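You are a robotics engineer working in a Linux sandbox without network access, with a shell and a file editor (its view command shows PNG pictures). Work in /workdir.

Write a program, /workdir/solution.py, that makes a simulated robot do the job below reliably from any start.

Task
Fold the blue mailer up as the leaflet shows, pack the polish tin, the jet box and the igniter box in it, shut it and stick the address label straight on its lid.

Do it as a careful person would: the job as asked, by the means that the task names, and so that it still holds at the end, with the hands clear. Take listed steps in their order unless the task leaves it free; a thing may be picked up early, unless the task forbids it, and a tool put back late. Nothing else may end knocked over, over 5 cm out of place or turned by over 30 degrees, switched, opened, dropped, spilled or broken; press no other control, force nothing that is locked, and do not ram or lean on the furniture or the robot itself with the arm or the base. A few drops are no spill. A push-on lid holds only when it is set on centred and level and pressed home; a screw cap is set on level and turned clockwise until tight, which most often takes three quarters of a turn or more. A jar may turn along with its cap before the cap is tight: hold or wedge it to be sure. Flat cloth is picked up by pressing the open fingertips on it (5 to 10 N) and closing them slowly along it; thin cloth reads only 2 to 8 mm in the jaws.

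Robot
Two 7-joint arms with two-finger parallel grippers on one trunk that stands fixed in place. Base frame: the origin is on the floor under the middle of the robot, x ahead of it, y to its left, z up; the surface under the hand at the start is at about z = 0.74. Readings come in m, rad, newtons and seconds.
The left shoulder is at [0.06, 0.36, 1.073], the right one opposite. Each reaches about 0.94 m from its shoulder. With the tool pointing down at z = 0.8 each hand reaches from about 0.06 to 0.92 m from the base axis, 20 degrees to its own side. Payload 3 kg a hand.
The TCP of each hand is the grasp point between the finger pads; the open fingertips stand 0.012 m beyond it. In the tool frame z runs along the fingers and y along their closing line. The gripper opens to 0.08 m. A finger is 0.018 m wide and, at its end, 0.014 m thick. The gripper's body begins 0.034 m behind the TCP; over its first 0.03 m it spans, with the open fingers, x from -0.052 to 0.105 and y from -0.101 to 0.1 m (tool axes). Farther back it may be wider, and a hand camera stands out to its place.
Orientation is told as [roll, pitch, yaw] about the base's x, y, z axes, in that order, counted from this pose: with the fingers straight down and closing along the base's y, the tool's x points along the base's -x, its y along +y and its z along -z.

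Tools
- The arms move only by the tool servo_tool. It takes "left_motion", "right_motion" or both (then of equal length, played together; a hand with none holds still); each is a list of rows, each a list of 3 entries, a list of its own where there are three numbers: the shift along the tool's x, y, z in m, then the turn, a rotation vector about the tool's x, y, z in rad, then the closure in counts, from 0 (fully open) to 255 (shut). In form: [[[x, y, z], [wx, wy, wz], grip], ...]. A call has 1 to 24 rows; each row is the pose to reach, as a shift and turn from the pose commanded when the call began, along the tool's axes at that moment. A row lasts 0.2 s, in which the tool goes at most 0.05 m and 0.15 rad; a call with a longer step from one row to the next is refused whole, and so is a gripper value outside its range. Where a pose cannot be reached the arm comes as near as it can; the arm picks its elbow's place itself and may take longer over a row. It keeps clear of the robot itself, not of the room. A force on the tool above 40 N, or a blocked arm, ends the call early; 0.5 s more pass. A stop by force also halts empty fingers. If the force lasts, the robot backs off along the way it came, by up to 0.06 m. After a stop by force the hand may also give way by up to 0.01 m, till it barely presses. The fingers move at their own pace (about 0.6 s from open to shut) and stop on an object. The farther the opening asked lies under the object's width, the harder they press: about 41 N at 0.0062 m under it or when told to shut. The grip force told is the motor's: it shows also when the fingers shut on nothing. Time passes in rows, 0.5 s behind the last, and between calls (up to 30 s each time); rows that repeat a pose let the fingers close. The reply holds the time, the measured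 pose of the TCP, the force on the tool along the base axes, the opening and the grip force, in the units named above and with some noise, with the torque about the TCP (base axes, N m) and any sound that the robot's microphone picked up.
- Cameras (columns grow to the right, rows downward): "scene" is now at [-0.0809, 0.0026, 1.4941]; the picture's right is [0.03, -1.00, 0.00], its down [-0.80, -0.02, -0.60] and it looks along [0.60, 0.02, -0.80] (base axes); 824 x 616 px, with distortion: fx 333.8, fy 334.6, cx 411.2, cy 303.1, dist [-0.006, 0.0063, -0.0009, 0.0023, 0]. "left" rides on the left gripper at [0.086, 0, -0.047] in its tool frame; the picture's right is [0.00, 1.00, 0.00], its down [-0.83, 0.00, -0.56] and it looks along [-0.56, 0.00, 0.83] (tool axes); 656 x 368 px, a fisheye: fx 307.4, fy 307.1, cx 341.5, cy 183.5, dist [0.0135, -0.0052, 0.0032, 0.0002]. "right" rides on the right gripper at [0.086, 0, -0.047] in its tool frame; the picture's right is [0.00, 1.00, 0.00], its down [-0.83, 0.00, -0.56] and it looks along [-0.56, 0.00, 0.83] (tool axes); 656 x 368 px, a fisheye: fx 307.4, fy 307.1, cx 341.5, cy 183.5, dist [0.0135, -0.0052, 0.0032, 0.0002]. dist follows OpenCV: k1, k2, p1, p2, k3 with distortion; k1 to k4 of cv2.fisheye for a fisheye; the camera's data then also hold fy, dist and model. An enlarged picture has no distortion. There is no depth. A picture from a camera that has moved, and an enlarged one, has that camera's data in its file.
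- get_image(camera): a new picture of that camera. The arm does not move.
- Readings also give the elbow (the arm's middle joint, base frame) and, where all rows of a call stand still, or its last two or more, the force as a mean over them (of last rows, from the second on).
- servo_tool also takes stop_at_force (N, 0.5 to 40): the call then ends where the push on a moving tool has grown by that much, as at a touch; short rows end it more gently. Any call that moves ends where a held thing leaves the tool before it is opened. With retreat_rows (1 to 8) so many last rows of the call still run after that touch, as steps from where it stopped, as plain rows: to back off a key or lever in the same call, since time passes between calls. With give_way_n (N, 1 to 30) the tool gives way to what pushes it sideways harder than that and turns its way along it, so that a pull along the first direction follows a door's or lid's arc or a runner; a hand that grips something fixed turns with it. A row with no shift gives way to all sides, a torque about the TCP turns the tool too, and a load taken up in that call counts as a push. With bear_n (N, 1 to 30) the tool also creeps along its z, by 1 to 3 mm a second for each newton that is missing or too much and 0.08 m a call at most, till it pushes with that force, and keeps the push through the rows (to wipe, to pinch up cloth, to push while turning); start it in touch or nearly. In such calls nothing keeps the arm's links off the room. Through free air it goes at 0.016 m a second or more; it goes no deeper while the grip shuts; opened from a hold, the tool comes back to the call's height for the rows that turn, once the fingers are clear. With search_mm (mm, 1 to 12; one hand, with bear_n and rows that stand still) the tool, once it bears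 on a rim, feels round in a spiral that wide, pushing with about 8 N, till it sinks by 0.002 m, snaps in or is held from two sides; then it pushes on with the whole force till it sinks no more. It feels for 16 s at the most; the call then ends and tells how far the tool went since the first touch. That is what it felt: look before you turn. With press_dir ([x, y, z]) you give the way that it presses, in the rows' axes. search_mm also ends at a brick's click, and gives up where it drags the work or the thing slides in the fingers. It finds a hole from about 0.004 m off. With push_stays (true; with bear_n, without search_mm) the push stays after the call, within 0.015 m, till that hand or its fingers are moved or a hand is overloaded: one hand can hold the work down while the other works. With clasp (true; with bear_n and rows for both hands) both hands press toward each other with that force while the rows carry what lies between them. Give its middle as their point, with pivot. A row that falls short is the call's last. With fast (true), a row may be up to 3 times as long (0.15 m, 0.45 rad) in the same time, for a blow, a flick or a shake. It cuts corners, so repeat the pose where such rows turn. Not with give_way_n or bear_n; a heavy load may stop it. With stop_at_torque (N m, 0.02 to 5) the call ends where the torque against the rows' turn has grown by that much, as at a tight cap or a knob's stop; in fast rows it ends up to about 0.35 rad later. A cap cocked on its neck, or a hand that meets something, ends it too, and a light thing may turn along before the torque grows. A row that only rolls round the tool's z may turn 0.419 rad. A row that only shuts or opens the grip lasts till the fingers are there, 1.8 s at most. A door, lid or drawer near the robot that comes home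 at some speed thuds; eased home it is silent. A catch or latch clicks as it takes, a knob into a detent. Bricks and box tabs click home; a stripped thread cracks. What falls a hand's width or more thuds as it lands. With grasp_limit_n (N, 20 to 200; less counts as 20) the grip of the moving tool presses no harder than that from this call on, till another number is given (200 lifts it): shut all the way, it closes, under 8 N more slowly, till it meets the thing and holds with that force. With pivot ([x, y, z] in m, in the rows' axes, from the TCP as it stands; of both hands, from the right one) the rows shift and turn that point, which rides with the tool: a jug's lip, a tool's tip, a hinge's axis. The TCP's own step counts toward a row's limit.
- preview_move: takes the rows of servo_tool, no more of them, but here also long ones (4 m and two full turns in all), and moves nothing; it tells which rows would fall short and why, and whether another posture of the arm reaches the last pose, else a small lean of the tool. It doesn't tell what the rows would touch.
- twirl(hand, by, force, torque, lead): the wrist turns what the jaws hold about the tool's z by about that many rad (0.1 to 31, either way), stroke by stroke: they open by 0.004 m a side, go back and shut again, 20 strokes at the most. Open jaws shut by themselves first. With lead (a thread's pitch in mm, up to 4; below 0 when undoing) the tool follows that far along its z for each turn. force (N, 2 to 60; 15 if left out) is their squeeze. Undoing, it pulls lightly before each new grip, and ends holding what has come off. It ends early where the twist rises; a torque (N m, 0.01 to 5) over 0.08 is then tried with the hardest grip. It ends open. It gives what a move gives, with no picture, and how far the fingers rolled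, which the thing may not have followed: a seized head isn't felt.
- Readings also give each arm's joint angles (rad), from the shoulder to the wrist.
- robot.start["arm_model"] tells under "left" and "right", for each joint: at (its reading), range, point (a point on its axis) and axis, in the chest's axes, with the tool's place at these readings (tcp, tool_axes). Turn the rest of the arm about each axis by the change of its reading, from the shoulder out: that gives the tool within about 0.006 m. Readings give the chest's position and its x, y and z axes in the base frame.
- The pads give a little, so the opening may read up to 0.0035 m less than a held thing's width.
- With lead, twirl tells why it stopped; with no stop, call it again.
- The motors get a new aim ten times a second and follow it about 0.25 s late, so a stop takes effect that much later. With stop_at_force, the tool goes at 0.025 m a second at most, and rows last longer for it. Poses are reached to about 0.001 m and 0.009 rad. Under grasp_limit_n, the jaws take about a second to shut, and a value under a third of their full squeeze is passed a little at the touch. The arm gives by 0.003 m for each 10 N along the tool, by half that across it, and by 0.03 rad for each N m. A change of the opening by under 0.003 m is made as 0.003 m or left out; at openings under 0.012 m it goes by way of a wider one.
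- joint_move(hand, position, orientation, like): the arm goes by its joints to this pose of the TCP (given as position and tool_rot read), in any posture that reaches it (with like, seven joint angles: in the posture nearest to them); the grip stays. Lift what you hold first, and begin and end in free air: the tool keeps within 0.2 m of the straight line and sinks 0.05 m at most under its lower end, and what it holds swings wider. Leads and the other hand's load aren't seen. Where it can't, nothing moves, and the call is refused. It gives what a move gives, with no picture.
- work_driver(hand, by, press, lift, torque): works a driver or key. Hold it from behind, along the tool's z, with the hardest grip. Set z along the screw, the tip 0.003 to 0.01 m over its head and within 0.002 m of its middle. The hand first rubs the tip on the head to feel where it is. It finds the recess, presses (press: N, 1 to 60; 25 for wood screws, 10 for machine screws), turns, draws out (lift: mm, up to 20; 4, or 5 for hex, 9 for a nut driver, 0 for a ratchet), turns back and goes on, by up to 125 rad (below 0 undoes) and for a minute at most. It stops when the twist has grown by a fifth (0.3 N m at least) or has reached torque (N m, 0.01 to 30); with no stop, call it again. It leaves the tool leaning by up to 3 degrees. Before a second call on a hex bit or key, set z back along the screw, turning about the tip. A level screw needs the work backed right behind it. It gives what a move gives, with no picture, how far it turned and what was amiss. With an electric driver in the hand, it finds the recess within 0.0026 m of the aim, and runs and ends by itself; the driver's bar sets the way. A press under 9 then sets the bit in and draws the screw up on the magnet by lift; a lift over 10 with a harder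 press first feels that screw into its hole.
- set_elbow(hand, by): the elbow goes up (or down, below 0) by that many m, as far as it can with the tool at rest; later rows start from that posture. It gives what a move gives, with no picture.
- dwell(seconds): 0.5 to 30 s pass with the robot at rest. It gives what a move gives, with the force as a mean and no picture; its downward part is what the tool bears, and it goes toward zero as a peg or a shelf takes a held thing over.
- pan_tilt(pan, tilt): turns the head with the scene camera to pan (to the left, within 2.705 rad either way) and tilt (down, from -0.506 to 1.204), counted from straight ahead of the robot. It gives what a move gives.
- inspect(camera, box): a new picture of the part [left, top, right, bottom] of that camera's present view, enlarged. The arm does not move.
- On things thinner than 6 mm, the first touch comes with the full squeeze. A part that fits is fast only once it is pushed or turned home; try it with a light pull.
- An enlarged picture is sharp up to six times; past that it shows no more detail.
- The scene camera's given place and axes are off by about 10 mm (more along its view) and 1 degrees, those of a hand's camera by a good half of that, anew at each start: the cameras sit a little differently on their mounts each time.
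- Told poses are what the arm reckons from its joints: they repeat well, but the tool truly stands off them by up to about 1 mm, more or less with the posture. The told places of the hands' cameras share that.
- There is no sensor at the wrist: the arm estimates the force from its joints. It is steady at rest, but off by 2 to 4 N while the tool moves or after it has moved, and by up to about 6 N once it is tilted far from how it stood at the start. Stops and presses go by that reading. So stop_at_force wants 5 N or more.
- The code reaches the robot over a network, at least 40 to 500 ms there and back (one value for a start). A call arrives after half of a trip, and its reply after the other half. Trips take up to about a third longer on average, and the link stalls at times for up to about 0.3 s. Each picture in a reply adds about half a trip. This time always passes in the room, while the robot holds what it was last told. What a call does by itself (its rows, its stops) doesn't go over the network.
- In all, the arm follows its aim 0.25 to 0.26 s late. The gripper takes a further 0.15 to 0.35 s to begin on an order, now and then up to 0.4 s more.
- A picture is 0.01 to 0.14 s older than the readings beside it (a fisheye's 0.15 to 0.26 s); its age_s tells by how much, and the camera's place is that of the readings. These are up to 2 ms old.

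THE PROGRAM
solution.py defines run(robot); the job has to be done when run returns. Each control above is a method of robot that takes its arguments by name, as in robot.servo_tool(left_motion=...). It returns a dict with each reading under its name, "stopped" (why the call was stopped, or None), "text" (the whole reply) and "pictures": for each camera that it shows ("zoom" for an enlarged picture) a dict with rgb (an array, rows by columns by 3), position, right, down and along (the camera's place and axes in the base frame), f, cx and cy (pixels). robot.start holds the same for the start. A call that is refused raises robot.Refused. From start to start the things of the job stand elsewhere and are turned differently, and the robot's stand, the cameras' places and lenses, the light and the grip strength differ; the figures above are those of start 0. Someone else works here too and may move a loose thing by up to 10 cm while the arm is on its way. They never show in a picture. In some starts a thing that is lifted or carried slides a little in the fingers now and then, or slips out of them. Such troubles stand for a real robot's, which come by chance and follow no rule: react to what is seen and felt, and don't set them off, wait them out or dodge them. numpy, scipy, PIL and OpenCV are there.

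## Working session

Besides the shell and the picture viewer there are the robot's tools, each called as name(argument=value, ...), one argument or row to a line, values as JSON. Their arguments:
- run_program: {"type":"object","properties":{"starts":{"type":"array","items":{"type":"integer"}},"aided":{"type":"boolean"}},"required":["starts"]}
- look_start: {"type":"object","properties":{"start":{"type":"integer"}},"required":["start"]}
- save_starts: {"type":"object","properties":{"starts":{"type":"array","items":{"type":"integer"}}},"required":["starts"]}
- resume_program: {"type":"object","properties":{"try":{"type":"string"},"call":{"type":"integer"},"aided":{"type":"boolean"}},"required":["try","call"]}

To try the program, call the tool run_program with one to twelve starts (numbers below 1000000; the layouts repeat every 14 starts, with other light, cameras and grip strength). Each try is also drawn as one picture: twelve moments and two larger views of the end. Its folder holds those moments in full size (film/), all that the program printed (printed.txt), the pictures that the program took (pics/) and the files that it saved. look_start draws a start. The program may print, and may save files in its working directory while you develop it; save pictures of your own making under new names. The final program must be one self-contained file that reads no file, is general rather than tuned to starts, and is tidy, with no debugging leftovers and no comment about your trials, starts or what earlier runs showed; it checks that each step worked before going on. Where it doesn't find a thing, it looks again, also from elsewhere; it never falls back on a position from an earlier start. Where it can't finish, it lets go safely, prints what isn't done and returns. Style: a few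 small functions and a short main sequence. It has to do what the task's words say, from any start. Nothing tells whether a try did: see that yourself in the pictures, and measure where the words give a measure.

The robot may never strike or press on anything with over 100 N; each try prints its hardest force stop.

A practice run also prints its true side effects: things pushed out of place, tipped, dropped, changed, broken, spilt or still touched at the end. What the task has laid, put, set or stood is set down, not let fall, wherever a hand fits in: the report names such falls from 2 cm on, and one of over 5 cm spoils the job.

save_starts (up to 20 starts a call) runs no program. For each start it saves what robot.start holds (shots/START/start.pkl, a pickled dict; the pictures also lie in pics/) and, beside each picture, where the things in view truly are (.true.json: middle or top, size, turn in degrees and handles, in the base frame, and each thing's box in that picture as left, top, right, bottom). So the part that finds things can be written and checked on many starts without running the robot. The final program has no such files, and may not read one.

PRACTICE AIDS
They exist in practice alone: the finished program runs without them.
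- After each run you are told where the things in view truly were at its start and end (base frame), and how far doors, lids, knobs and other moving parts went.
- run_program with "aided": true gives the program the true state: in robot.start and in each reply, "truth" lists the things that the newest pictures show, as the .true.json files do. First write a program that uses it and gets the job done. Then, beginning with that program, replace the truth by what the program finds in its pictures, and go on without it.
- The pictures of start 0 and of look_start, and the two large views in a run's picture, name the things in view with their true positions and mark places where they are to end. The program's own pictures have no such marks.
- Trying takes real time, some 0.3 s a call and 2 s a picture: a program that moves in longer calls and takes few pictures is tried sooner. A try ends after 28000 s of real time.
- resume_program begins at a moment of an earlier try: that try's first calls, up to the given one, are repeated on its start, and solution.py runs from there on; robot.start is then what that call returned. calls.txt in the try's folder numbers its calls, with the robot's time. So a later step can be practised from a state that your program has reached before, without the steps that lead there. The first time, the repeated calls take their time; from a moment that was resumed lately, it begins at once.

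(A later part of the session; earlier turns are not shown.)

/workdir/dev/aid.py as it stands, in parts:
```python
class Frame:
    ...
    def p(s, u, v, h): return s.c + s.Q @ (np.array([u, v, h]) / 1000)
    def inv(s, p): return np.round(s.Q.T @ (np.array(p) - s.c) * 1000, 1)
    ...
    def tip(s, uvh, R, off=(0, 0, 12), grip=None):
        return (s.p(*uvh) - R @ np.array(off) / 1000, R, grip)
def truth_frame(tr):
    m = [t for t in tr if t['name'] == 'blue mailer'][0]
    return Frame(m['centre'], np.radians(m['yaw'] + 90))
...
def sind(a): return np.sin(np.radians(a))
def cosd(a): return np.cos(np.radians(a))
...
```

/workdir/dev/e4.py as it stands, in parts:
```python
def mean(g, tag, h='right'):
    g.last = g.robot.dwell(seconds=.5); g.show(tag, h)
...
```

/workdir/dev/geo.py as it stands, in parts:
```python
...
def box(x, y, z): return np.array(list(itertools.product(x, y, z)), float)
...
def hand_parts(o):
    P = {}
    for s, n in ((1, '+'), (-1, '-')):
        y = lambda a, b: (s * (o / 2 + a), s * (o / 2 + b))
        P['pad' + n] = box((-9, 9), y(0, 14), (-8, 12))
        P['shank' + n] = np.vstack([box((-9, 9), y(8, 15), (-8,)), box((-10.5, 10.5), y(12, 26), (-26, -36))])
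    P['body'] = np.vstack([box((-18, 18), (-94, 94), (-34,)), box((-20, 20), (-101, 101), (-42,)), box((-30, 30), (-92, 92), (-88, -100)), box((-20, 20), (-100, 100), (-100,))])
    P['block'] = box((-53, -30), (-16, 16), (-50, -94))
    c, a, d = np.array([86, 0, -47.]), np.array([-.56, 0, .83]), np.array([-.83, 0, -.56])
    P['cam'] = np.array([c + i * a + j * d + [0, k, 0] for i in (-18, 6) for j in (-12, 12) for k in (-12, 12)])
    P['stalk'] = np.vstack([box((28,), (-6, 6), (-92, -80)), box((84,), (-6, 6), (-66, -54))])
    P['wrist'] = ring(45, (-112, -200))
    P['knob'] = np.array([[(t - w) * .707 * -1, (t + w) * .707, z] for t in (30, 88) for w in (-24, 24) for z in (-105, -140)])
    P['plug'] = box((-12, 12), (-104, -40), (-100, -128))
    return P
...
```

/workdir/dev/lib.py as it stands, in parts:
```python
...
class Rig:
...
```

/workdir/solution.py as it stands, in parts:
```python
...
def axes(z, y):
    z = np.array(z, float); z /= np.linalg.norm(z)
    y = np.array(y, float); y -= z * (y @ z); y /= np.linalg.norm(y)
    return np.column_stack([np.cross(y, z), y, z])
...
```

```bash
cd /workdir; python3 -c "
import json,glob
f=glob.glob('shots/0/**/*scene*.true.json',recursive=True)[0]
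for t in json.load(open(f))['things']: print(t)
" | cut -c1-330; ./mont 002 'pics/*zoom.png' 4 450; ls runs/003*/pics
```

```text
{'name': 'blue mailer', 'centre': [0.424, 0.026, 0.741], 'size': [0.196, 0.123, 0.003], 'yaw': -85.0, 'tilt': 0, 'foot_top_z': [0.74, 0.743], 'box': [369, 295, 445, 337]}
{'name': 'polish tin', 'centre': [0.383, 0.353, 0.757], 'size': [0.054, 0.054, 0.017], 'yaw': -48.0, 'tilt': 0, 'foot_top_z': [0.749, 0.766], 'box': [268, 312, 291, 333]}
{'name': 'blue mailer inside', 'top': [0.428, 0.027, 0.743], 'size': [0.152, 0.096], 'yaw': -85.0}
{'name': 'jet box', 'centre': [0.42, 0.427, 0.757], 'size': [0.056, 0.04, 0.017], 'yaw': 4.0, 'tilt': 0, 'foot_top_z': [0.749, 0.766], 'box': [245, 300, 267, 321]}
{'name': 'igniter box', 'centre': [0.484, 0.385, 0.757], 'size': [0.085, 0.032, 0.017], 'yaw': -91.0, 'tilt': 0, 'foot_top_z': [0.749, 0.766], 'box': [260, 285, 295, 298]}
{'name': 'address label', 'centre': [0.516, -0.352, 0.815], 'size': [0.07, 0.095, 0.0], 'yaw': -70.0, 'tilt': 0, 'foot_top_z': [0.814, 0.816], 'box': [528, 258, 570, 289]}
{'name': 'spares board', 'centre': [0.492, 0.386, 0.744], 'size': [0.13, 0.25, 0.009], 'yaw': -87.0, 'tilt': 0, 'foot_top_z': [0.74, 0.749], 'box': [245, 259, 309, 331]}
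{'name': 'blue mailer back wall', 'centre': [0.517, 0.034, 0.741], 'moves': 'turns', 'axis': [0.08, -1.0, 0.0], 'pivot': [0.486, 0.031, 0.741], 'now': -0.0, 'shut_open': [90.0, 0.0], 'box': [371, 277, 439, 298]}
{'name': 'blue mailer right back ear', 'centre': [0.526, -0.088, 0.741], 'handles': [[0.524, -0.111, 0.741]], 'moves': 'turns', 'axis': [-1.0, -0.08, 0.0], 'pivot': [0.526, -0.061, 0.741], 'now': 0.0, 'shut_open': [90.0, 0.0], 'box': [437, 278, 458, 294]}
{'name': 'blue mailer right outer wall', 'centre': [0.435, -0.103, 0.741], 'moves': 'turns', 'axis': [-1.0, -0.08, 0.0], 'pivot': [0.432, -0.072, 0.741], 'now': 0.0, 'shut_open': [90.0, 0.0], 'box': [440, 293, 470, 333]}
{'name': 'blue mailer right wall top', 'centre': [0.438, -0.138, 0.741], 'moves': 'turns', 'axis': [-1.0, -0.08, 0.0], 'pivot': [0.437, -0.134, 0.741], 'now': 0.0, 'shut_open': [90.0, 0.0], 'box': [462, 294, 471, 330]}
{'name': 'blue mailer right lid wing', 'centre': [0.618, -0.069, 0.741], 'handles': [[0.633, -0.09, 0.741]], 'moves': 'turns', 'axis': [-1.0, -0.08, 0.0], 'pivot': [0.614, -0.046, 0.741], 'now': 0.0, 'shut_open': [90.0, 0.0], 'box': [430, 250, 450, 277]}
{'name': 'blue mailer lid', 'centre': [0.608, 0.041, 0.741], 'moves': 'turns', 'axis': [0.08, -1.0, 0.0], 'pivot': [0.549, 0.036, 0.741], 'now': -0.0, 'shut_open': [90.0, 0.0], 'box': [373, 249, 433, 281]}
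{'name': 'blue mailer right inner wall', 'centre': [0.44, -0.172, 0.741], 'handles': [[0.442, -0.195, 0.741]], 'moves': 'turns', 'axis': [-1.0, -0.08, 0.0], 'pivot': [0.438, -0.141, 0.741], 'now': 0.0, 'shut_open': [90.0, 0.0], 'box': [465, 294, 495, 330]}
{'name': 'blue mailer front wall', 'centre': [0.332, 0.019, 0.741], 'moves': 'turns', 'axis': [-0.08, 1.0, 0.0], 'pivot': [0.363, 0.021, 0.741], 'now': 0.0, 'shut_open': [90.0, 0.0], 'box': [370, 332, 447, 358]}
{'name': 'blue mailer right front ear', 'centre': [0.343, -0.103, 0.741], 'handles': [[0.349, -0.125, 0.741]], 'moves': 'turns', 'axis': [-1.0, -0.08, 0.0], 'pivot': [0.339, -0.076, 0.741], 'now': -0.0, 'shut_open': [90.0, 0.0], 'box': [444, 332, 469, 353]}
runs/002_start8 8 (1800, 668)
000_left.json
000_left.png
000_right.json
000_right.png
000_scene.json
000_scene.png
002_zoom.json
002_zoom.png
004_zoom.json
004_zoom.png
005_zoom.json
005_zoom.png
008_zoom.json
008_zoom.png
009_zoom.json
009_zoom.png
011_zoom.json
011_zoom.png
012_zoom.json
012_zoom.png
014_zoom.json
014_zoom.png
017_zoom.json
017_zoom.png
```

View /workdir/a.png

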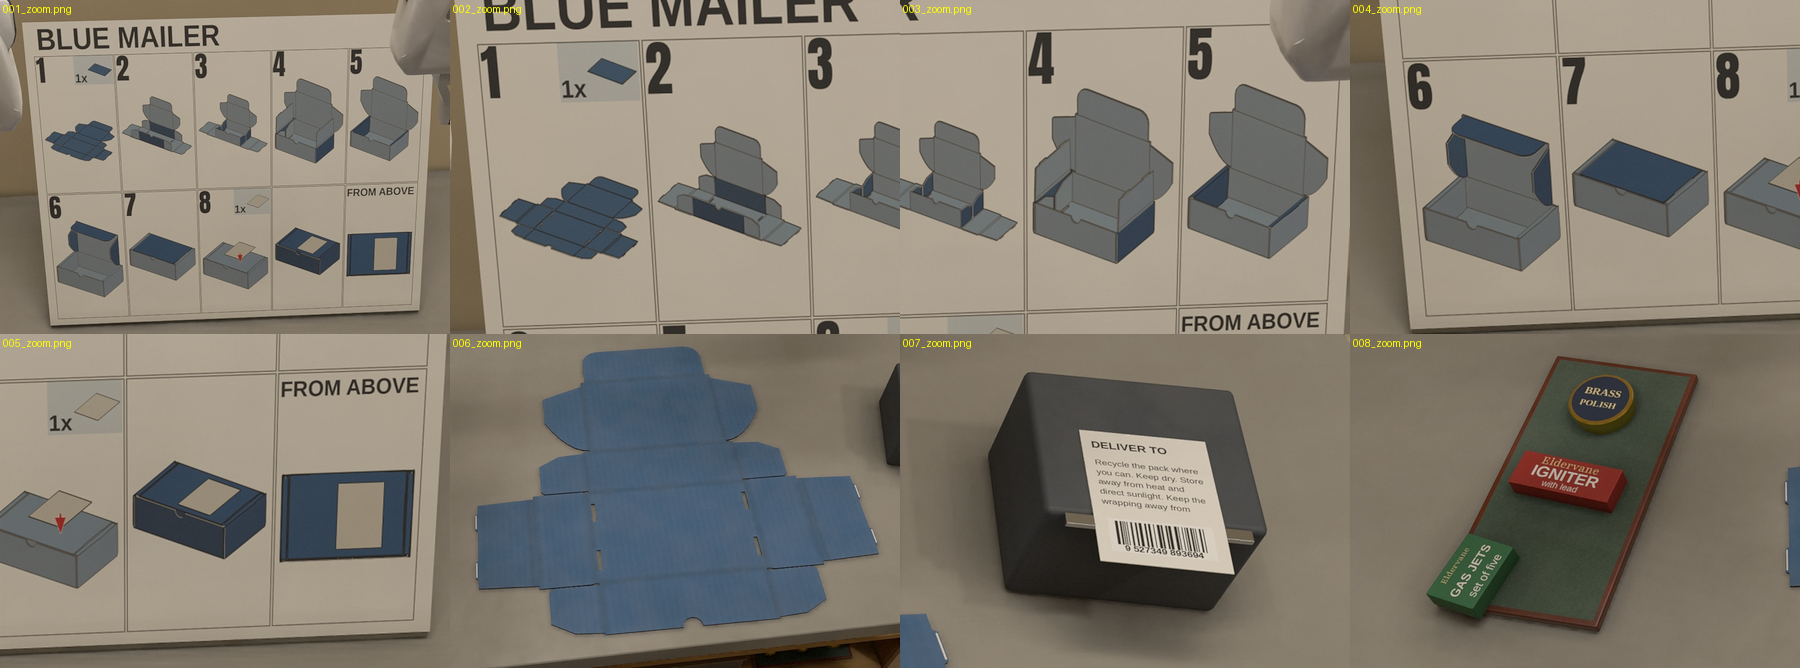

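```bash
cd /workdir; python3 -c "
import pickle,json,glob,numpy as np
s=pickle.load(open('shots/0/start.pkl','rb'))
print(s.keys()); print(json.dumps(s['arm_model']['right'],default=lambda a:np.array(a).tolist()))
for k in range(14):
    f=glob.glob(f'shots/{k}/**/*scene*.true.json',recursive=True)[0]
    T={t['name']:t for t in json.load(open(f))['things']}
    m=T['blue mailer']; a=np.radians(m['yaw']+90); c=np.array(m['centre'][:2]); Q=np.array([[np.cos(a),np.sin(a)],[-np.sin(a),np.cos(a)]])
    print(k,c,m['yaw']+90,*[(n[:3],np.round(Q@(T[n]['centre'][:2]-c)*1000).astype(int).tolist(),int(T[n]['yaw']-m['yaw']-90)) for n in ('address label','polish tin','jet box','igniter box') if n in T])
"
```

```text
dict_keys(['stopped', 'text', 't', 'left_position', 'left_tool_rot', 'left_force', 'left_moment', 'left_opening', 'left_grip_force', 'left_joint angles', 'left_elbow', 'right_position', 'right_tool_rot', 'right_force', 'right_moment', 'right_opening', 'right_grip_force', 'right_joint angles', 'right_elbow', 'chest position', 'chest axes', 'head pan, tilt', 'pictures', 'arm_model'])
{"at": [0.56915, -0.04067, 0.09582, 2.05478, 0.00419, 1.12696, 0.6627], "range": [[-2.86234, 2.86234], [-1.72788, 1.72788], [-2.86234, 2.86234], [0.10472, 3.03687], [-2.86234, 2.86234], [-0.57596, 3.12414], [-3.64774, 2.07694]], "point": [[0.06, -0.36, 0.0], [0.06, -0.36, 0.0], [0.0492, -0.3669, 0.3157], [0.1141, -0.316, 0.3191], [0.4151, -0.0805, 0.2288], [0.4151, -0.0805, 0.2288], [0.4845, -0.0263, 0.1218]], "axis": [[0.0, 0.0, 1.0], [-0.5389, 0.8424, 0.0], [-0.0342, -0.0219, 0.9992], [-0.6169, 0.787, -0.0039], [0.7119, 0.5559, -0.4291], [-0.6155, 0.7881, -0.0001], [0.0004, 0.0001, -1.0]], "slides": [false, false, false, false, false, false, false], "tcp": [0.4846, -0.0263, 0.0218], "tool_axes":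 [[-1.0, -0.0004, -0.0004], [-0.0004, 1.0, 0.0001], [0.0004, 0.0001, -1.0]]}
0 [0.424 0.026] 5.0 ('add', [59, -385], -75) ('pol', [-12, 329], -53) ('jet', [31, 400], -1) ('ign', [91, 352], -96)
1 [ 0.515 -0.117] -2.0 ('add', [110, -307], -124) ('pol', [-30, 445], -174) ('jet', [-42, 335], 99) ('ign', [40, 386], -98)
2 [ 0.477 -0.056] -4.0 ('add', [81, -390], -57) ('pol', [-65, 292], 114) ('jet', [-79, 374], 50) ('ign', [14, 338], -88)
3 [ 0.466 -0.048] -1.0 ('add', [74, -315], -123) ('pol', [154, 354], -99) ('jet', [-37, 356], 18) ('ign', [75, 365], -103)
4 [0.522 0.085] -10.0 ('add', [119, -301], -117) ('pol', [-74, 238], -125) ('jet', [-110, 344], -169) ('ign', [-7, 332], -89)
5 [0.423 0.025] -6.0 ('add', [119, -316], -97) ('pol', [102, 340], -91) ('jet', [-81, 335], 33) ('ign', [22, 341], -95)
6 [0.565 0.017] 1.0 ('add', [72, -406], -71) ('pol', [-39, 273], -175) ('jet', [13, 397], 55) ('ign', [92, 361], -106)
7 [0.442 0.02 ] 0.0 ('add', [68, -382], -75) ('pol', [138, 387], -80) ('jet', [-51, 395], 53) ('ign', [59, 374], -84)
8 [ 0.366 -0.165] -1.0 ('add', [71, -342], -103) ('pol', [126, 383], -105) ('jet', [-32, 467], -24) ('ign', [49, 405], -109)
9 [0.528 0.004] -3.0 ('add', [74, -413], -72) ('pol', [132, 366], -73) ('jet', [-60, 269], -124) ('ign', [55, 342], -77)
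10 [0.418 0.077] -1.0 ('add', [93, -399], -57) ('pol', [136, 356], -84) ('jet', [-47, 307], -149) ('ign', [56, 348], -88)
11 [ 0.519 -0.056] 8.0 ('add', [48, -383], -127) ('pol', [37, 300], -144) ('jet', [3, 391], 110) ('ign', [114, 321], -101)
12 [0.426 0.08 ] 0.0 ('add', [68, -341], -113) ('pol', [149, 326], -86) ('jet', [-36, 269], 112) ('ign', [69, 321], -90)
13 [0.572 0.024] -1.0 ('add', [95, -407], -75) ('pol', [112, 386], -74) ('jet', [-30, 384], -83) ('ign', [35, 365], -78)
```

```bash
cd /workdir; cat > dev/ik.py <<'E'
import numpy as np, pickle, json, glob
from scipy.spatial.transform import Rotation as Rot
def load(k):
    s = pickle.load(open(f'/workdir/shots/{k}/start.pkl', 'rb'))
    T = {t['name']: t for t in json.load(open(glob.glob(f'/workdir/shots/{k}/**/*scene*.true.json', recursive=True)[0]))['things']}
    return s, T
def rod(a, t):
    K = np.array([[0, -a[2], a[1]], [a[2], 0, -a[0]], [-a[1], a[0], 0]]); return np.eye(3) + np.sin(t) * K + (1 - np.cos(t)) * K @ K
class Arm:
    def __init__(s, start, h):
        m = start['arm_model'][h]; c = np.array(start['chest position'])
        s.q0 = np.array(m['at']); s.lim = np.array(m['range']); s.P = np.array(m['point']) + c; s.A = np.array(m['axis']); s.A /= np.linalg.norm(s.A, axis=1)[:, None]
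        s.tcp = np.array(m['tcp']) + c; s.R = Rot.from_matrix(np.array(m['tool_axes']).T).as_matrix()
    def fk(s, q):
        R = np.eye(3); t = np.zeros(3); P = []; A = []
        for i in range(7):
            P.append(R @ s.P[i] + t); A.append(R @ s.A[i]); Ri = rod(s.A[i], q[i] - s.q0[i]); t = R @ (s.P[i] - Ri @ s.P[i]) + t; R = R @ Ri
        return R @ s.tcp + t, R @ s.R, np.array(P), np.array(A)
    def ik(s, p, R, q, n=60):
        q = q.copy(); mid = s.lim.mean(1); half = np.diff(s.lim)[:, 0] / 2
        for it in range(n):
            x, Q, P, A = s.fk(q); e = np.r_[p - x, .3 * Rot.from_matrix(R @ Q.T).as_rotvec()]
            if np.linalg.norm(e) < 1e-4 and it > 3: break
            J = np.vstack([np.cross(A, x - P).T, .3 * A.T]); Ji = J.T @ np.linalg.inv(J @ J.T + 1e-4 * np.eye(6))
            g = -.15 * ((q - mid) / half) ** 5; g[2] -= .02 * q[2]
            d = Ji @ e + (np.eye(7) - np.linalg.pinv(J) @ J) @ g; q = np.clip(q + d * min(1, .25 / (abs(d).max() + 1e-9)), s.lim[:, 0], s.lim[:, 1])
        return q, np.linalg.norm(e), (half - abs(q - mid))
E
cat > /tmp/t.py <<'E'
import sys; sys.path.insert(0,'/workdir/dev')
from ik import *
exec(open('/workdir/dev/lib.py').read()); exec(open('/workdir/dev/aid.py').read())
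for k in range(14):
    s,T=load(k); M=truth_frame(T.values()); o=[]
    for h,sg in (('left',1),('right',-1)):
        a=Arm(s,h); R=M.R([0,0,-1],[0,1,0]); q=a.q0
        best=0
        for u in range(150,420,10):
            q,e,m=a.ik(M.p(u,sg*30,12),R,q)
            if e<5e-4 and m.min()>.15: best=u
        o.append(best)
    print(k,np.round(M.c,2),o,s['chest position'],np.round(a.P[0],3))
E
python3 /tmp/t.py
```

```text
0 [0.42 0.03 0.74] [390, 330] [-0.0, -0.0, 1.0731] [ 0.06  -0.36   1.073]
1 [ 0.52 -0.12  0.74] [200, 310] [0.0, -0.0001, 1.0731] [ 0.06  -0.36   1.073]
2 [ 0.48 -0.06  0.74] [270, 340] [-0.0, 0.0, 1.0729] [ 0.06  -0.36   1.073]
3 [ 0.47 -0.05  0.74] [290, 340] [-0.0001, -0.0, 1.0733] [ 0.06  -0.36   1.073]
4 [0.52 0.08 0.74] [270, 250] [-0.0001, -0.0001, 1.0729] [ 0.06  -0.36   1.073]
5 [0.42 0.02 0.74] [350, 370] [0.0001, -0.0001, 1.073] [ 0.06  -0.36   1.073]
6 [0.56 0.02 0.74] [230, 210] [0.0, 0.0001, 1.0731] [ 0.06  -0.36   1.073]
7 [0.44 0.02 0.74] [350, 330] [-0.0001, 0.0001, 1.0729] [ 0.06  -0.36   1.073]
8 [ 0.37 -0.16  0.74] [310, 410] [0.0001, 0.0001, 1.0729] [ 0.06  -0.36   1.073]
9 [0.53 0.   0.74] [250, 260] [-0.0, 0.0, 1.073] [ 0.06  -0.36   1.073]
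10 [0.42 0.08 0.74] [390, 330] [0.0001, 0.0001, 1.0729] [ 0.06  -0.36   1.073]
11 [ 0.52 -0.06  0.74] [260, 270] [-0.0001, -0.0001, 1.0728] [ 0.06  -0.36   1.073]
12 [0.43 0.08 0.74] [390, 310] [-0.0001, -0.0, 1.0731] [ 0.06  -0.36   1.073]
13 [0.57 0.02 0.74] [220, 200] [0.0, 0.0002, 1.073] [ 0.06  -0.36   1.073]
```

```bash
cd /workdir; python3 - <<'E'
s=open('dev/geo.py').read()
s=s.replace("P['block'] = box((-53, -30), (-16, 16), (-50, -94))","P['block'] = box((-53, -30), (-16, 16), (-50, -90))")
s=s.replace("for i in (-18, 6) for j in (-12, 12)","for i in (-28, -2) for j in (-12, 12)")
s=s.replace("box((28,), (-6, 6), (-92, -80)), box((84,), (-6, 6), (-66, -54))","box((28,), (-6, 6), (-98, -86)), box((90,), (-6, 6), (-74, -62))")
s=s.replace("np.array([[(t - w) * .707 * -1, (t + w) * .707, z] for t in (30, 88) for w in (-24, 24) for z in (-105, -140)])","box((-28, 24), (-88, -30), (-110, -160))")
s=s.replace("box((-12, 12), (-104, -40), (-100, -128))","box((-12, 12), (40, 100), (-100, -135))")
open('dev/geo.py','w').write(s)
E
cat > dev/e5.py <<'E'
def rows(g, h, poses):
    p0, Q = g.cmd[h]
    return [[(Q.T @ (p - p0)).tolist(), Rot.from_matrix(Q.T @ R).as_rotvec().tolist(), float(g.grip[h])] for p, R, *_ in poses]
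def run(robot):
    g = Rig(robot); M = Frame([.45, 0], 0)
    def lean(s, a): return M.R([0, -s * sind(a), -cosd(a)], [s, 0, 0])
    g.run(left=[M.tip((0, 200, 250), lean(1, 0), grip=255)], right=[M.tip((0, -200, 250), lean(-1, 0), grip=255)])
    print(np.round(g.cmd['left'][1][:, 0], 2))
    for a, du in ((0, 0), (25, 0), (35, 0), (35, 50)):
        g.run(left=[M.tip((0, 120, 150), lean(1, a))], right=[M.tip((du, -200, 150), lean(-1, a))])
        g.run(left=[M.tip((0, 0, 150), lean(1, a))])
        V = list(range(-200, 0, 10))
        r = robot.preview_move(right_motion=rows(g, 'right', [M.tip((du, v, 150), lean(-1, a)) for v in V]))
        print(a, du, r['text'][-500:] if a == 0 else r['text'][-300:])
    # back to back along u
    RB = M.R([-sind(30), 0, -cosd(30)], [0, -1, 0]); RA = M.R([0, 0, -1], [0, 1, 0])
    g.run(left=[M.tip((0, 200, 200), lean(1, 0))], right=[M.tip((0, -200, 200), lean(-1, 0))])
    g.run(right=[M.tip((-160, -200, 150), RA)])
    g.run(left=[M.tip((60, 100, 150), RB), M.tip((35, 25, 150), RB)])
    g.run(right=[M.tip((-160, -25, 170), RA)])
    r = robot.preview_move(right_motion=rows(g, 'right', [M.tip((u, -25, 170), RA) for u in range(-160, 40, 10)])); print(r['text'][-300:])
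    robot.get_image(camera='scene')
E
./mk dev/aid.py dev/e5.py
```

```text
(no output)
```

run_program(
  starts=[0],
  aided=true,
)

```text
start 0: the program ran to its end; ended at 24 s after 19 calls; force stops 0; side effects: none; picture: runs/020_start0/film.png
truly, at the start (base frame, m): blue mailer middle [0.424, 0.026, 0.741], turned -85.0 degrees; polish tin middle [0.383, 0.353, 0.757], turned -48.0 degrees; blue mailer inside top [0.428, 0.027, 0.743], turned -85.0 degrees; jet box middle [0.42, 0.427, 0.757], turned 4.0 degrees; igniter box middle [0.484, 0.385, 0.757], turned -91.0 degrees; address label middle [0.516, -0.352, 0.815], turned -70.0 degrees; spares board middle [0.492, 0.386, 0.744], turned -87.0 degrees; blue mailer back wall middle [0.517, 0.034, 0.741], turned to -0.0 degrees (shut 90.0, open 0.0); blue mailer right back ear middle [0.526, -0.088, 0.741], turned to 0.0 degrees (shut 90.0, open 0.0); blue mailer right outer wall middle [0.435, -0.103, 0.741], turned to 0.0 degrees (shut 90.0, open 0.0); blue mailer right wall top middle [0.438, -0.138, 0.741], turned to 0.0 degrees (shut 90.0, open 0.0); blue mailer right lid wing middle [0.618, -0.069, 0.741], turned to 0.0 degrees (shut 90.0, open 0.0); blue mailer lid middle [0.608, 0.041, 0.741], turned to -0.0 degrees (shut 90.0, open 0.0); blue mailer right inner wall middle [0.44, -0.172, 0.741], turned to 0.0 degrees (shut 90.0, open 0.0); blue mailer front wall middle [0.332, 0.019, 0.741], turned to 0.0 degrees (shut 90.0, open 0.0); blue mailer right front ear middle [0.343, -0.103, 0.741], turned to -0.0 degrees (shut 90.0, open 0.0)
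truly, at the end (base frame, m): blue mailer middle [0.424, 0.026, 0.741], turned -85.0 degrees; polish tin middle [0.383, 0.353, 0.757], turned -48.0 degrees; blue mailer inside top [0.428, 0.027, 0.743], turned -85.0 degrees; jet box middle [0.42, 0.427, 0.757], turned 4.0 degrees; igniter box middle [0.484, 0.385, 0.757], turned -91.0 degrees; address label middle [0.516, -0.352, 0.815], turned -70.0 degrees; blue mailer back wall middle [0.517, 0.034, 0.741], turned to -0.0 degrees (shut 90.0, open 0.0); blue mailer front wall middle [0.332, 0.019, 0.741], turned to 0.0 degrees (shut 90.0, open 0.0); blue mailer lid middle [0.608, 0.041, 0.741], turned to -0.0 degrees (shut 90.0, open 0.0); blue mailer right back ear middle [0.526, -0.088, 0.741], turned to 0.0 degrees (shut 90.0, open 0.0); blue mailer right front ear middle [0.343, -0.103, 0.741], turned to -0.0 degrees (shut 90.0, open 0.0); blue mailer left back ear middle [0.506, 0.156, 0.741], turned to 0.0 degrees (shut 90.0, open 0.0); blue mailer right outer wall middle [0.435, -0.103, 0.741], turned to 0.0 degrees (shut 90.0, open 0.0); blue mailer left outer wall middle [0.414, 0.156, 0.741], turned to 0.0 degrees (shut 90.0, open 0.0); blue mailer right lid wing middle [0.618, -0.069, 0.741], turned to 0.0 degrees (shut 90.0, open 0.0); blue mailer left lid wing middle [0.6, 0.151, 0.741], turned to 0.0 degrees (shut 90.0, open 0.0)
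truly, parts that move: blue mailer back wall turns from 90 (shut) to 0 (open) degrees: -0 at the start, -0 to -0 on the way, -0 at the end; blue mailer right back ear turns from 90 (shut) to 0 (open) degrees: 0 at the start, 0 to 0 on the way, 0 at the end; blue mailer right outer wall turns from 90 (shut) to 0 (open) degrees: 0 at the start, 0 to 0 on the way, 0 at the end; blue mailer right wall top turns from 90 (shut) to 0 (open) degrees: 0 at the start, 0 to 0 on the way, 0 at the end; blue mailer right lid wing turns from 90 (shut) to 0 (open) degrees: 0 at the start, 0 to 0 on the way, 0 at the end; blue mailer lid turns from 90 (shut) to 0 (open) degrees: -0 at the start, -0 to -0 on the way, -0 at the end; blue mailer right inner wall turns from 90 (shut) to 0 (open) degrees: 0 at the start, 0 to 0 on the way, 0 at the end; blue mailer front wall turns from 90 (shut) to 0 (open) degrees: 0 at the start, 0 to 0 on the way, 0 at the end
[-0.  1.  0.]
0 0 right hand would fall short: row 12, 13, 14, 15, 16, 17, 18, 19, 20 (row 12: the arm would meet the other arm; short by 0.01 m and 0.0 rad; no clear posture reaches the last pose from here; it does with the tool turned by [0.524, 0.0, 0.0] rad about the base axes)
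25 0 every row is in reach
35 0 every row is in reach
35 50 every row is in reach
right hand would fall short: row 13, 14, 15, 16, 17, 18, 19, 20 (row 13: the arm would meet the other arm; short by 0.013 m and 0.0 rad; no clear posture reaches the last pose from here; it does with the tool turned by [0.524, 0.0, 0.0] rad about the base axes)
```

```bash
cd /workdir
cat > dev/core.py <<'E'
import numpy as np, cv2
from scipy.spatial.transform import Rotation as Rot
LEFT, RIGHT = 1, -1
NAME = {LEFT: 'left', RIGHT: 'right'}
DOWN = np.diag([-1., 1., -1.])
def sind(a): return np.sin(np.radians(a))
def cosd(a): return np.cos(np.radians(a))
def turn(axis, degrees): return Rot.from_euler(axis, degrees, degrees=True).as_matrix()
def aim(yaw=0, lean=0, roll=0):
    """Tool axes: yaw 0 has the camera toward the robot; lean raises the camera; roll tips the closing line."""
    return turn('z', yaw) @ turn('y', lean) @ turn('x', roll) @ DOWN
class Frame:
    def __init__(s, origin, yaw): s.origin, s.yaw, s.axes = np.array(origin, float), yaw, turn('z', yaw)
    def out(s, p): return s.origin + np.asarray(p, float) @ s.axes.T
    def into(s, p): return (np.asarray(p, float) - s.origin) @ s.axes
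    def pose(s, p, R, point=(0, 0, 12)): return s.out(np.asarray(p, float) - R @ np.asarray(point, float)), s.axes @ R
class Rig:
    def __init__(s, robot):
        s.robot, s.last = robot, robot.start
        s.goal = {h: s.measured(h) for h in NAME}
        s.gap = {h: s.read(h, 'opening') * 1000 for h in NAME}
        s.gap = {h: 80 if g > 77 else 0 if g < 1.5 else g for h, g in s.gap.items()}
    def read(s, h, what): return np.array(s.last[f'{NAME[h]}_{what}'])
    def measured(s, h): return s.read(h, 'position') * 1000, Rot.from_euler('xyz', s.read(h, 'tool_rot')).as_matrix() @ DOWN
    def rows(s, h, poses, gap):
        p0, R0 = s.goal[h]
        return [[(R0.T @ (p - p0) / 1000).tolist(), Rot.from_matrix(R0.T @ R).as_rotvec().tolist(), float(255 * (1 - gap / 80))] for p, R in poses]
    def play(s, paths, step=40, gap=None, **options):
        dense = {h: [] for h in paths}
        for i in range(len(next(iter(paths.values())))):
            legs = {h: (path[i - 1] if i else s.goal[h], path[i]) for h, path in paths.items()}
            spin = {h: Rot.from_matrix(a[1].T @ b[1]).as_rotvec() for h, (a, b) in legs.items()}
            n = int(np.ceil(max(max(np.linalg.norm(b[0] - a[0]) / step, np.linalg.norm(spin[h]) / .14, .01) for h, (a, b) in legs.items()) - 1e-3))
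            for h, (a, b) in legs.items():
                dense[h] += [(a[0] + (b[0] - a[0]) * k / n, a[1] @ Rot.from_rotvec(spin[h] * k / n).as_matrix()) for k in range(1, n + 1)]
        if gap is not None: s.gap.update({h: gap for h in paths})
        for i in range(0, len(next(iter(dense.values()))), 24):
            s.last = s.robot.servo_tool(**{NAME[h] + '_motion': s.rows(h, dense[h][i:i + 24], s.gap[h]) for h in paths}, **options)
            more = s.last['text'].split('head pan')[-1].split('\n')[1:]
            if more and not s.last['stopped']: print('NOTE', ' | '.join(more)[:300])
            if s.last['stopped']:
                if 'as was asked' not in s.last['stopped']: print('STOPPED', s.last['stopped'][:150])
                s.goal = {h: s.measured(h) for h in NAME}
                return False
            for h in paths:
                s.goal[h] = dense[h][i:i + 24][-1]
                e = np.linalg.norm(s.measured(h)[0] - s.goal[h][0]); a = Rot.from_matrix(s.measured(h)[1].T @ s.goal[h][1]).magnitude()
                if e > 13 or a > .05: print('OFF', NAME[h], round(e, 1), round(a, 3))
        return True
    def move(s, h, *poses, **options): return s.play({h: poses}, **options)
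    def shift(s, h, d, **options): return s.move(h, (s.goal[h][0] + d, s.goal[h][1]), **options)
    def jaws(s, h, gap, **options): return s.move(h, s.goal[h], gap=gap, **options)
E
cat > dev/dbg.py <<'E'
def project(pic, P):
    d = np.array(P, float) / 1000 - pic['position']
    x, y, z = d @ pic['right'], d @ pic['down'], d @ pic['along']
    if pic.get('model') == 'fisheye':
        r = np.hypot(x, y) + 1e-12; t = np.arctan2(r, z); k = pic['dist']
        t = t * (1 + k[0] * t**2 + k[1] * t**4 + k[2] * t**6 + k[3] * t**8); a, b = x / r * t, y / r * t
    else:
        a, b = x / z, y / z
        if pic.get('model') == 'radial':
            k = pic['dist']; q = a * a + b * b; g = 1 + k[0] * q + k[1] * q * q + k[4] * q**3
            a, b = a * g + 2 * k[2] * a * b + k[3] * (q + 2 * a * a), b * g + k[2] * (q + 2 * b * b) + 2 * k[3] * a * b
    return np.stack([pic['f'] * a + pic['cx'], pic.get('fy', pic['f']) * b + pic['cy']], -1)
_sc = {}
def truth_frame(tr):
    m = [t for t in tr if t['name'] == 'blue mailer'][0]
    return Frame([m['centre'][0] * 1000, m['centre'][1] * 1000, 740], m['yaw'] + 90)
def report(tag, r):
    out = []
    for t in r.get('truth') or []:
        if 'moves' in t and abs(t['now']) > .7: out.append('%s=%.0f' % (''.join(w[0] for w in t['name'].split()[2:]).upper() if len(t['name'].split()) > 3 else 'lid', t['now']))
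        elif t['name'] == 'blue mailer': out.insert(0, '%s y%.0f t%.0f' % (t['centre'], t['yaw'] + 90, t['tilt']))
    print(tag, ' '.join(out))
def peek(g, M, tag, at=(0, 0, 30), half=230):
    if 'p' not in _sc: _sc['p'] = g.robot.start.get('pictures', {}).get('scene') or g.robot.get_image(camera='scene')['pictures']['scene']
    pic = _sc['p']; P = M.out(at); c = project(pic, P); w = half * pic['f'] / np.linalg.norm(P - np.array(pic['position']) * 1000)
    r = g.robot.inspect(camera='scene', box=[int(c[0] - w), int(c[1] - .75 * w), int(c[0] + w), int(c[1] + .75 * w)]); report(tag, r); return r
def show(g, M, tag, *hands, mean=False):
    if mean: g.last = g.robot.dwell(seconds=.5)
    print(tag, *['%s F%s e%s o%.1f' % (NAME[h][0], np.round(g.read(h, 'force') @ M.axes, 1), np.round((g.measured(h)[0] - g.goal[h][0]) @ M.axes, 1), g.read(h, 'opening') * 1000) for h in hands or NAME])
E
cat > mk <<'E'
#!/bin/bash
cat dev/core.py dev/dbg.py "$@" > solution.py; python3 -m py_compile solution.py
E
cat > dev/e6.py <<'E'
def run(robot):
    g = Rig(robot); M = truth_frame(robot.start['truth']); A, B = RIGHT, LEFT
    RA, RB = aim(0), aim(-180); face = (-9, 0, 12)
    g.play({A: [M.pose((-135, 0, 200), RA, face)], B: [M.pose((60, 250, 250), aim(-100))]})
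    g.move(A, M.pose((-135, 0, 8), RA, face)); g.move(B, M.pose((25, 0, 150), RB), M.pose((25, 0, 8), RB))
    g.shift(B, [0, 0, -14], step=2); show(g, M, 'press', mean=True)
    g.move(A, M.pose((-128, 0, 0), RA, face), step=2); show(g, M, 'table', mean=True)
    for u in (-124, -123, -122, -121):
        g.move(A, M.pose((u, 0, 0.3), RA, face), step=1); show(g, M, u, mean=True)
    for a in (1, 2, 4, 6, 9, 13, 18):
        g.move(A, M.pose((-58.5 - 62.5 * cosd(a), 0, 0.3 + 62.5 * sind(a)), RA, face), step=1); show(g, M, a, mean=True)
        if a in (4, 9, 18): report(a, robot.get_image(camera='right'))
E
./mk dev/e6.py
```

```text
(no output)
```

run_program(
  starts=[0],
  aided=true,
)

```text
start 0: the program ran to its end; ended at 40 s after 32 calls; force stops 0; side effects: kit box is still touched; picture: runs/021_start0/film.png
truly, at the start (base frame, m): blue mailer middle [0.424, 0.026, 0.741], turned -85.0 degrees; polish tin middle [0.383, 0.353, 0.757], turned -48.0 degrees; blue mailer inside top [0.428, 0.027, 0.743], turned -85.0 degrees; jet box middle [0.42, 0.427, 0.757], turned 4.0 degrees; igniter box middle [0.484, 0.385, 0.757], turned -91.0 degrees; address label middle [0.516, -0.352, 0.815], turned -70.0 degrees; spares board middle [0.492, 0.386, 0.744], turned -87.0 degrees; blue mailer back wall middle [0.517, 0.034, 0.741], turned to -0.0 degrees (shut 90.0, open 0.0); blue mailer right back ear middle [0.526, -0.088, 0.741], turned to 0.0 degrees (shut 90.0, open 0.0); blue mailer right outer wall middle [0.435, -0.103, 0.741], turned to 0.0 degrees (shut 90.0, open 0.0); blue mailer right wall top middle [0.438, -0.138, 0.741], turned to 0.0 degrees (shut 90.0, open 0.0); blue mailer right lid wing middle [0.618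, -0.069, 0.741], turned to 0.0 degrees (shut 90.0, open 0.0); blue mailer lid middle [0.608, 0.041, 0.741], turned to -0.0 degrees (shut 90.0, open 0.0); blue mailer right inner wall middle [0.44, -0.172, 0.741], turned to 0.0 degrees (shut 90.0, open 0.0); blue mailer front wall middle [0.332, 0.019, 0.741], turned to 0.0 degrees (shut 90.0, open 0.0); blue mailer right front ear middle [0.343, -0.103, 0.741], turned to -0.0 degrees (shut 90.0, open 0.0)
truly, at the end (base frame, m): blue mailer middle [0.425, 0.026, 0.741], turned -85.0 degrees; polish tin middle [0.383, 0.353, 0.757], turned -48.0 degrees; blue mailer inside top [0.429, 0.026, 0.743], turned -85.0 degrees; jet box middle [0.42, 0.427, 0.757], turned 4.0 degrees; igniter box middle [0.484, 0.385, 0.757], turned -91.0 degrees; address label middle [0.516, -0.352, 0.815], turned -70.0 degrees; blue mailer front wall middle [0.333, 0.018, 0.742], turned to 1.2 degrees (shut 90.0, open 0.0); blue mailer back wall middle [0.518, 0.033, 0.741], turned to 0.0 degrees (shut 90.0, open 0.0); blue mailer right front ear middle [0.343, -0.103, 0.742], turned to 0.0 degrees (shut 90.0, open 0.0); blue mailer left front ear middle [0.324, 0.141, 0.742], turned to 0.0 degrees (shut 90.0, open 0.0); blue mailer left outer wall middle [0.415, 0.155, 0.741], turned to 0.0 degrees (shut 90.0, open 0.0); blue mailer right outer wall middle [0.436, -0.104, 0.741], turned to 0.0 degrees (shut 90.0, open 0.0); blue mailer left back ear middle [0.507, 0.155, 0.742], turned to 0.0 degrees (shut 90.0, open 0.0); blue mailer right back ear middle [0.526, -0.089, 0.741], turned to 0.0 degrees (shut 90.0, open 0.0); blue mailer lid middle [0.609, 0.041, 0.741], turned to -0.0 degrees (shut 90.0, open 0.0); blue mailer left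 wall top middle [0.412, 0.19, 0.742], turned to -0.0 degrees (shut 90.0, open 0.0)
truly, parts that move: blue mailer back wall turns from 90 (shut) to 0 (open) degrees: -0 at the start, -0 to -0 on the way, 0 at the end; blue mailer right back ear turns from 90 (shut) to 0 (open) degrees: 0 at the start, 0 to 0 on the way, 0 at the end; blue mailer right outer wall turns from 90 (shut) to 0 (open) degrees: 0 at the start, 0 to 0 on the way, 0 at the end; blue mailer right wall top turns from 90 (shut) to 0 (open) degrees: 0 at the start, 0 to 0 on the way, 0 at the end; blue mailer right lid wing turns from 90 (shut) to 0 (open) degrees: 0 at the start, 0 to 0 on the way, 0 at the end; blue mailer lid turns from 90 (shut) to 0 (open) degrees: -0 at the start, -0 to -0 on the way, -0 at the end; blue mailer right inner wall turns from 90 (shut) to 0 (open) degrees: 0 at the start, 0 to 0 on the way, 0 at the end; blue mailer front wall turns from 90 (shut) to 0 (open) degrees: 0 at the start, 0 to 2.6 on the way, 1.2 at the end
press l F[-4.6  6.1 24.2] e[0.1 0.5 9.1] o80.0 r F[ 0.4 -0.   0.4] e[-0.4 -0.5 -0.3] o80.0
table l F[-4.6  6.1 24.4] e[0.1 0.4 9.1] o80.0 r F[ 1.2 -1.   3.8] e[-0.2 -0.4  0.5] o80.0
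-124 l F[-4.4  5.9 24.2] e[0.2 0.4 9.1] o80.0 r F[-0.9  0.2 -0.1] e[-0.9 -0.5  0.2] o80.0
-123 l F[-4.3  5.8 24.2] e[0.2 0.3 9.2] o80.0 r F[-0.2  0.7  1.8] e[-0.6 -0.3  0.2] o80.0
-122 l F[-3.9  5.6 23.9] e[0.2 0.3 9.2] o80.0 r F[-2.6  0.3  0. ] e[-1.4 -0.4  0.2] o80.0
-121 l F[-3.7  5.4 23.8] e[0.3 0.3 9.2] o80.0 r F[-5.3  0.2  0.4] e[-2.2 -0.4  0.2] o80.0
1 l F[-3.5  5.2 23.7] e[0.4 0.2 9.2] o80.0 r F[-5.6 -0.  -0.1] e[-2.2 -0.6 -0.2] o80.0
2 l F[-3.5  5.2 23.8] e[0.5 0.2 9.2] o80.0 r F[-5.4 -2.2 -0.4] e[-2.1 -0.6 -1. ] o80.0
4 l F[-3.4  5.2 23.7] e[0.5 0.3 9.4] o80.0 r F[-4.3 -1.8 -2.1] e[-2.1 -0.5 -1.6] o80.0
4 [0.425, 0.026, 0.741] y5 t0 FW=3
6 l F[-3.2  4.9 23.6] e[0.5 0.2 9.4] o80.0 r F[-0.4 -0.6 -0.3] e[-0.4 -0.5 -0. ] o80.0
9 l F[-3.2  4.8 23.7] e[0.6 0.2 9.4] o80.0 r F[-0.1 -0.6 -0.1] e[-0.3 -0.3 -0.1] o80.0
9 [0.425, 0.026, 0.741] y5 t0 FW=1
13 l F[-3.   4.7 23.5] e[0.6 0.2 9.4] o80.0 r F[ 0.4 -0.3 -0.5] e[-0.2 -0.3 -0.2] o80.0
18 l F[-3.   4.6 23.5] e[0.6 0.1 9.4] o80.0 r F[-0.7 -0.5 -0.4] e[-0.2 -0.2 -0.1] o80.0
18 [0.425, 0.026, 0.741] y5 t0 FW=1
```

```bash
cd /workdir; cat > dev/e6.py <<'E'
def run(robot):
    g = Rig(robot); M = truth_frame(robot.start['truth']); A, B = RIGHT, LEFT
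    RA, RB = aim(0), aim(-180); face = (-9, 0, 12)
    g.play({A: [M.pose((-135, 0, 200), RA, face)], B: [M.pose((60, 250, 250), aim(-100))]})
    g.move(A, M.pose((-135, 0, 8), RA, face)); g.move(B, M.pose((35, 0, 150), RB), M.pose((35, 0, 8), RB))
    g.shift(B, [0, 0, -14], step=2)
    g.move(A, M.pose((-128, 0, 0), RA, face), step=2)
    g.move(A, M.pose((-116, 0, 0), RA, face), step=2); show(g, M, 'push', mean=True)
    for a in (3, 6, 10, 15, 20, 27, 35):
        pen = 8 * min(1, (50 - a) / 35)
        g.move(A, M.pose((-61.5 + pen - 62.5 * cosd(a), 0, 62.5 * sind(a)), RA, face), step=2); show(g, M, a, A, mean=True)
        if a in (6, 15, 35): report(a, robot.get_image(camera='right'))
    g.move(A, M.pose((-95, 0, 42), RA, face), step=3); show(g, M, 'on', mean=True)
    g.move(A, M.pose((-70, 0, 45), RA, face), step=5); show(g, M, 'on', mean=True); report('up', robot.get_image(camera='right'))
    g.move(A, M.pose((-120, 0, 45), RA, face), step=10); report('rest', robot.get_image(camera='right'))
E
./mk dev/e6.py
```

```text
(no output)
```

run_program(
  starts=[0],
  aided=true,
)

```text
start 0: the program ran to its end; ended at 35 s after 31 calls; force stops 0; side effects: kit box is still touched; picture: runs/022_start0/film.png
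truly, at the start (base frame, m): blue mailer middle [0.424, 0.026, 0.741], turned -85.0 degrees; polish tin middle [0.383, 0.353, 0.757], turned -48.0 degrees; blue mailer inside top [0.428, 0.027, 0.743], turned -85.0 degrees; jet box middle [0.42, 0.427, 0.757], turned 4.0 degrees; igniter box middle [0.484, 0.385, 0.757], turned -91.0 degrees; address label middle [0.516, -0.352, 0.815], turned -70.0 degrees; spares board middle [0.492, 0.386, 0.744], turned -87.0 degrees; blue mailer back wall middle [0.517, 0.034, 0.741], turned to -0.0 degrees (shut 90.0, open 0.0); blue mailer right back ear middle [0.526, -0.088, 0.741], turned to 0.0 degrees (shut 90.0, open 0.0); blue mailer right outer wall middle [0.435, -0.103, 0.741], turned to 0.0 degrees (shut 90.0, open 0.0); blue mailer right wall top middle [0.438, -0.138, 0.741], turned to 0.0 degrees (shut 90.0, open 0.0); blue mailer right lid wing middle [0.618, -0.069, 0.741], turned to 0.0 degrees (shut 90.0, open 0.0); blue mailer lid middle [0.608, 0.041, 0.741], turned to -0.0 degrees (shut 90.0, open 0.0); blue mailer right inner wall middle [0.44, -0.172, 0.741], turned to 0.0 degrees (shut 90.0, open 0.0); blue mailer front wall middle [0.332, 0.019, 0.741], turned to 0.0 degrees (shut 90.0, open 0.0); blue mailer right front ear middle [0.343, -0.103, 0.741], turned to -0.0 degrees (shut 90.0, open 0.0)
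truly, at the end (base frame, m): blue mailer middle [0.425, 0.026, 0.741], turned -85.0 degrees; polish tin middle [0.383, 0.353, 0.757], turned -48.0 degrees; blue mailer inside top [0.429, 0.026, 0.743], turned -85.0 degrees; jet box middle [0.42, 0.427, 0.757], turned 4.0 degrees; igniter box middle [0.484, 0.385, 0.757], turned -91.0 degrees; address label middle [0.516, -0.352, 0.815], turned -70.0 degrees; blue mailer back wall middle [0.518, 0.033, 0.741], turned to 0.0 degrees (shut 90.0, open 0.0); blue mailer front wall middle [0.332, 0.019, 0.742], turned to 0.3 degrees (shut 90.0, open 0.0); blue mailer left outer wall middle [0.415, 0.156, 0.741], turned to 0.0 degrees (shut 90.0, open 0.0); blue mailer right outer wall middle [0.435, -0.104, 0.741], turned to 0.0 degrees (shut 90.0, open 0.0); blue mailer left back ear middle [0.507, 0.155, 0.742], turned to 0.0 degrees (shut 90.0, open 0.0); blue mailer right back ear middle [0.526, -0.089, 0.741], turned to 0.0 degrees (shut 90.0, open 0.0); blue mailer lid middle [0.609, 0.041, 0.741], turned to -0.0 degrees (shut 90.0, open 0.0); blue mailer right front ear middle [0.343, -0.103, 0.742], turned to 0.0 degrees (shut 90.0, open 0.0); blue mailer left front ear middle [0.324, 0.141, 0.742], turned to -0.0 degrees (shut 90.0, open 0.0); blue mailer left wall top middle [0.412, 0.19, 0.742], turned to -0.0 degrees (shut 90.0, open 0.0)
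truly, parts that move: blue mailer back wall turns from 90 (shut) to 0 (open) degrees: -0 at the start, -0 to -0 on the way, 0 at the end; blue mailer right back ear turns from 90 (shut) to 0 (open) degrees: 0 at the start, 0 to 0 on the way, 0 at the end; blue mailer right outer wall turns from 90 (shut) to 0 (open) degrees: 0 at the start, 0 to 0 on the way, 0 at the end; blue mailer right wall top turns from 90 (shut) to 0 (open) degrees: 0 at the start, 0 to 0 on the way, 0 at the end; blue mailer right lid wing turns from 90 (shut) to 0 (open) degrees: 0 at the start, 0 to 0 on the way, 0 at the end; blue mailer lid turns from 90 (shut) to 0 (open) degrees: -0 at the start, -0 to -0 on the way, -0 at the end; blue mailer right inner wall turns from 90 (shut) to 0 (open) degrees: 0 at the start, 0 to 0 on the way, 0 at the end; blue mailer front wall turns from 90 (shut) to 0 (open) degrees: 0 at the start, 0 to 0.3 on the way, 0.3 at the end
push l F[-4.4  4.5 24.3] e[-0.4  0.1  9.1] o79.8 r F[-2.2 -0.7  3. ] e[-7.6 -0.3  0.4] o80.0
3 r F[-0.4 -0.1 -0.5] e[-7.9 -0.7  0. ] o80.0
6 r F[ 0.8 -0.1 -0.6] e[-7.3 -0.1 -0.2] o80.0
6 [0.425, 0.026, 0.741] y5 t0
10 r F[ 0.8  0.  -0.5] e[-7.9 -0.1 -4.7] o80.0
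OFF right 13.5 0.004
15 r F[ 0.7  0.  -0.6] e[ -9.   -0.1 -10. ] o80.0
15 [0.425, 0.026, 0.741] y5 t0
OFF right 17.9 0.004
20 r F[ 0.8 -0.1 -0.6] e[ -9.5  -0.1 -15.2] o80.0
OFF right 24.7 0.004
27 r F[ 0.8  0.  -0.5] e[-11.   -0.1 -22.2] o80.0
OFF right 32.6 0.004
35 r F[ 0.8  0.  -0.6] e[-13.6  -0.1 -29.6] o80.0
35 [0.425, 0.026, 0.741] y5 t0
OFF right 45.4 0.004
on l F[-3.6  3.4 23.8] e[-0.1 -0.2  9.1] o79.8 r F[ 0.7  0.  -0.6] e[-27.9  -0.1 -35.8] o80.0
OFF right 65.6 0.004
on l F[-3.7  3.4 23.8] e[-0.1 -0.2  9.1] o79.8 r F[ 0.8  0.  -0.5] e[-52.9  -0.1 -38.8] o80.0
up [0.425, 0.026, 0.741] y5 t0
OFF right 65.6 0.004
rest [0.425, 0.026, 0.741] y5 t0
```

```bash
cd /workdir; tail -22 runs/022_start0/calls.txt | cut -c1-200 | head -8; ls runs/022_start0 runs/022_start0/film; ./mont 022 'film/*.png' 2 700 8,11
```

```text
10 18.2 s servo_tool
11 19.2 s dwell
12 19.3 s get_image
13 20.5 s servo_tool
14 21.6 s dwell
15 22.5 s servo_tool
16 23.6 s dwell
17 23.6 s get_image
runs/022_start0:
calls.txt
film
film.png
pics
printed.txt
solution.py

runs/022_start0/film:
00_0s.png
01_9s.png
02_9s.png
03_14s.png
04_19s.png
05_19s.png
06_25s.png
07_25s.png
08_30s.png
09_35s.png
10_35s.png
11_35s.png
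runs/022_start0 2 (1400, 437)
```

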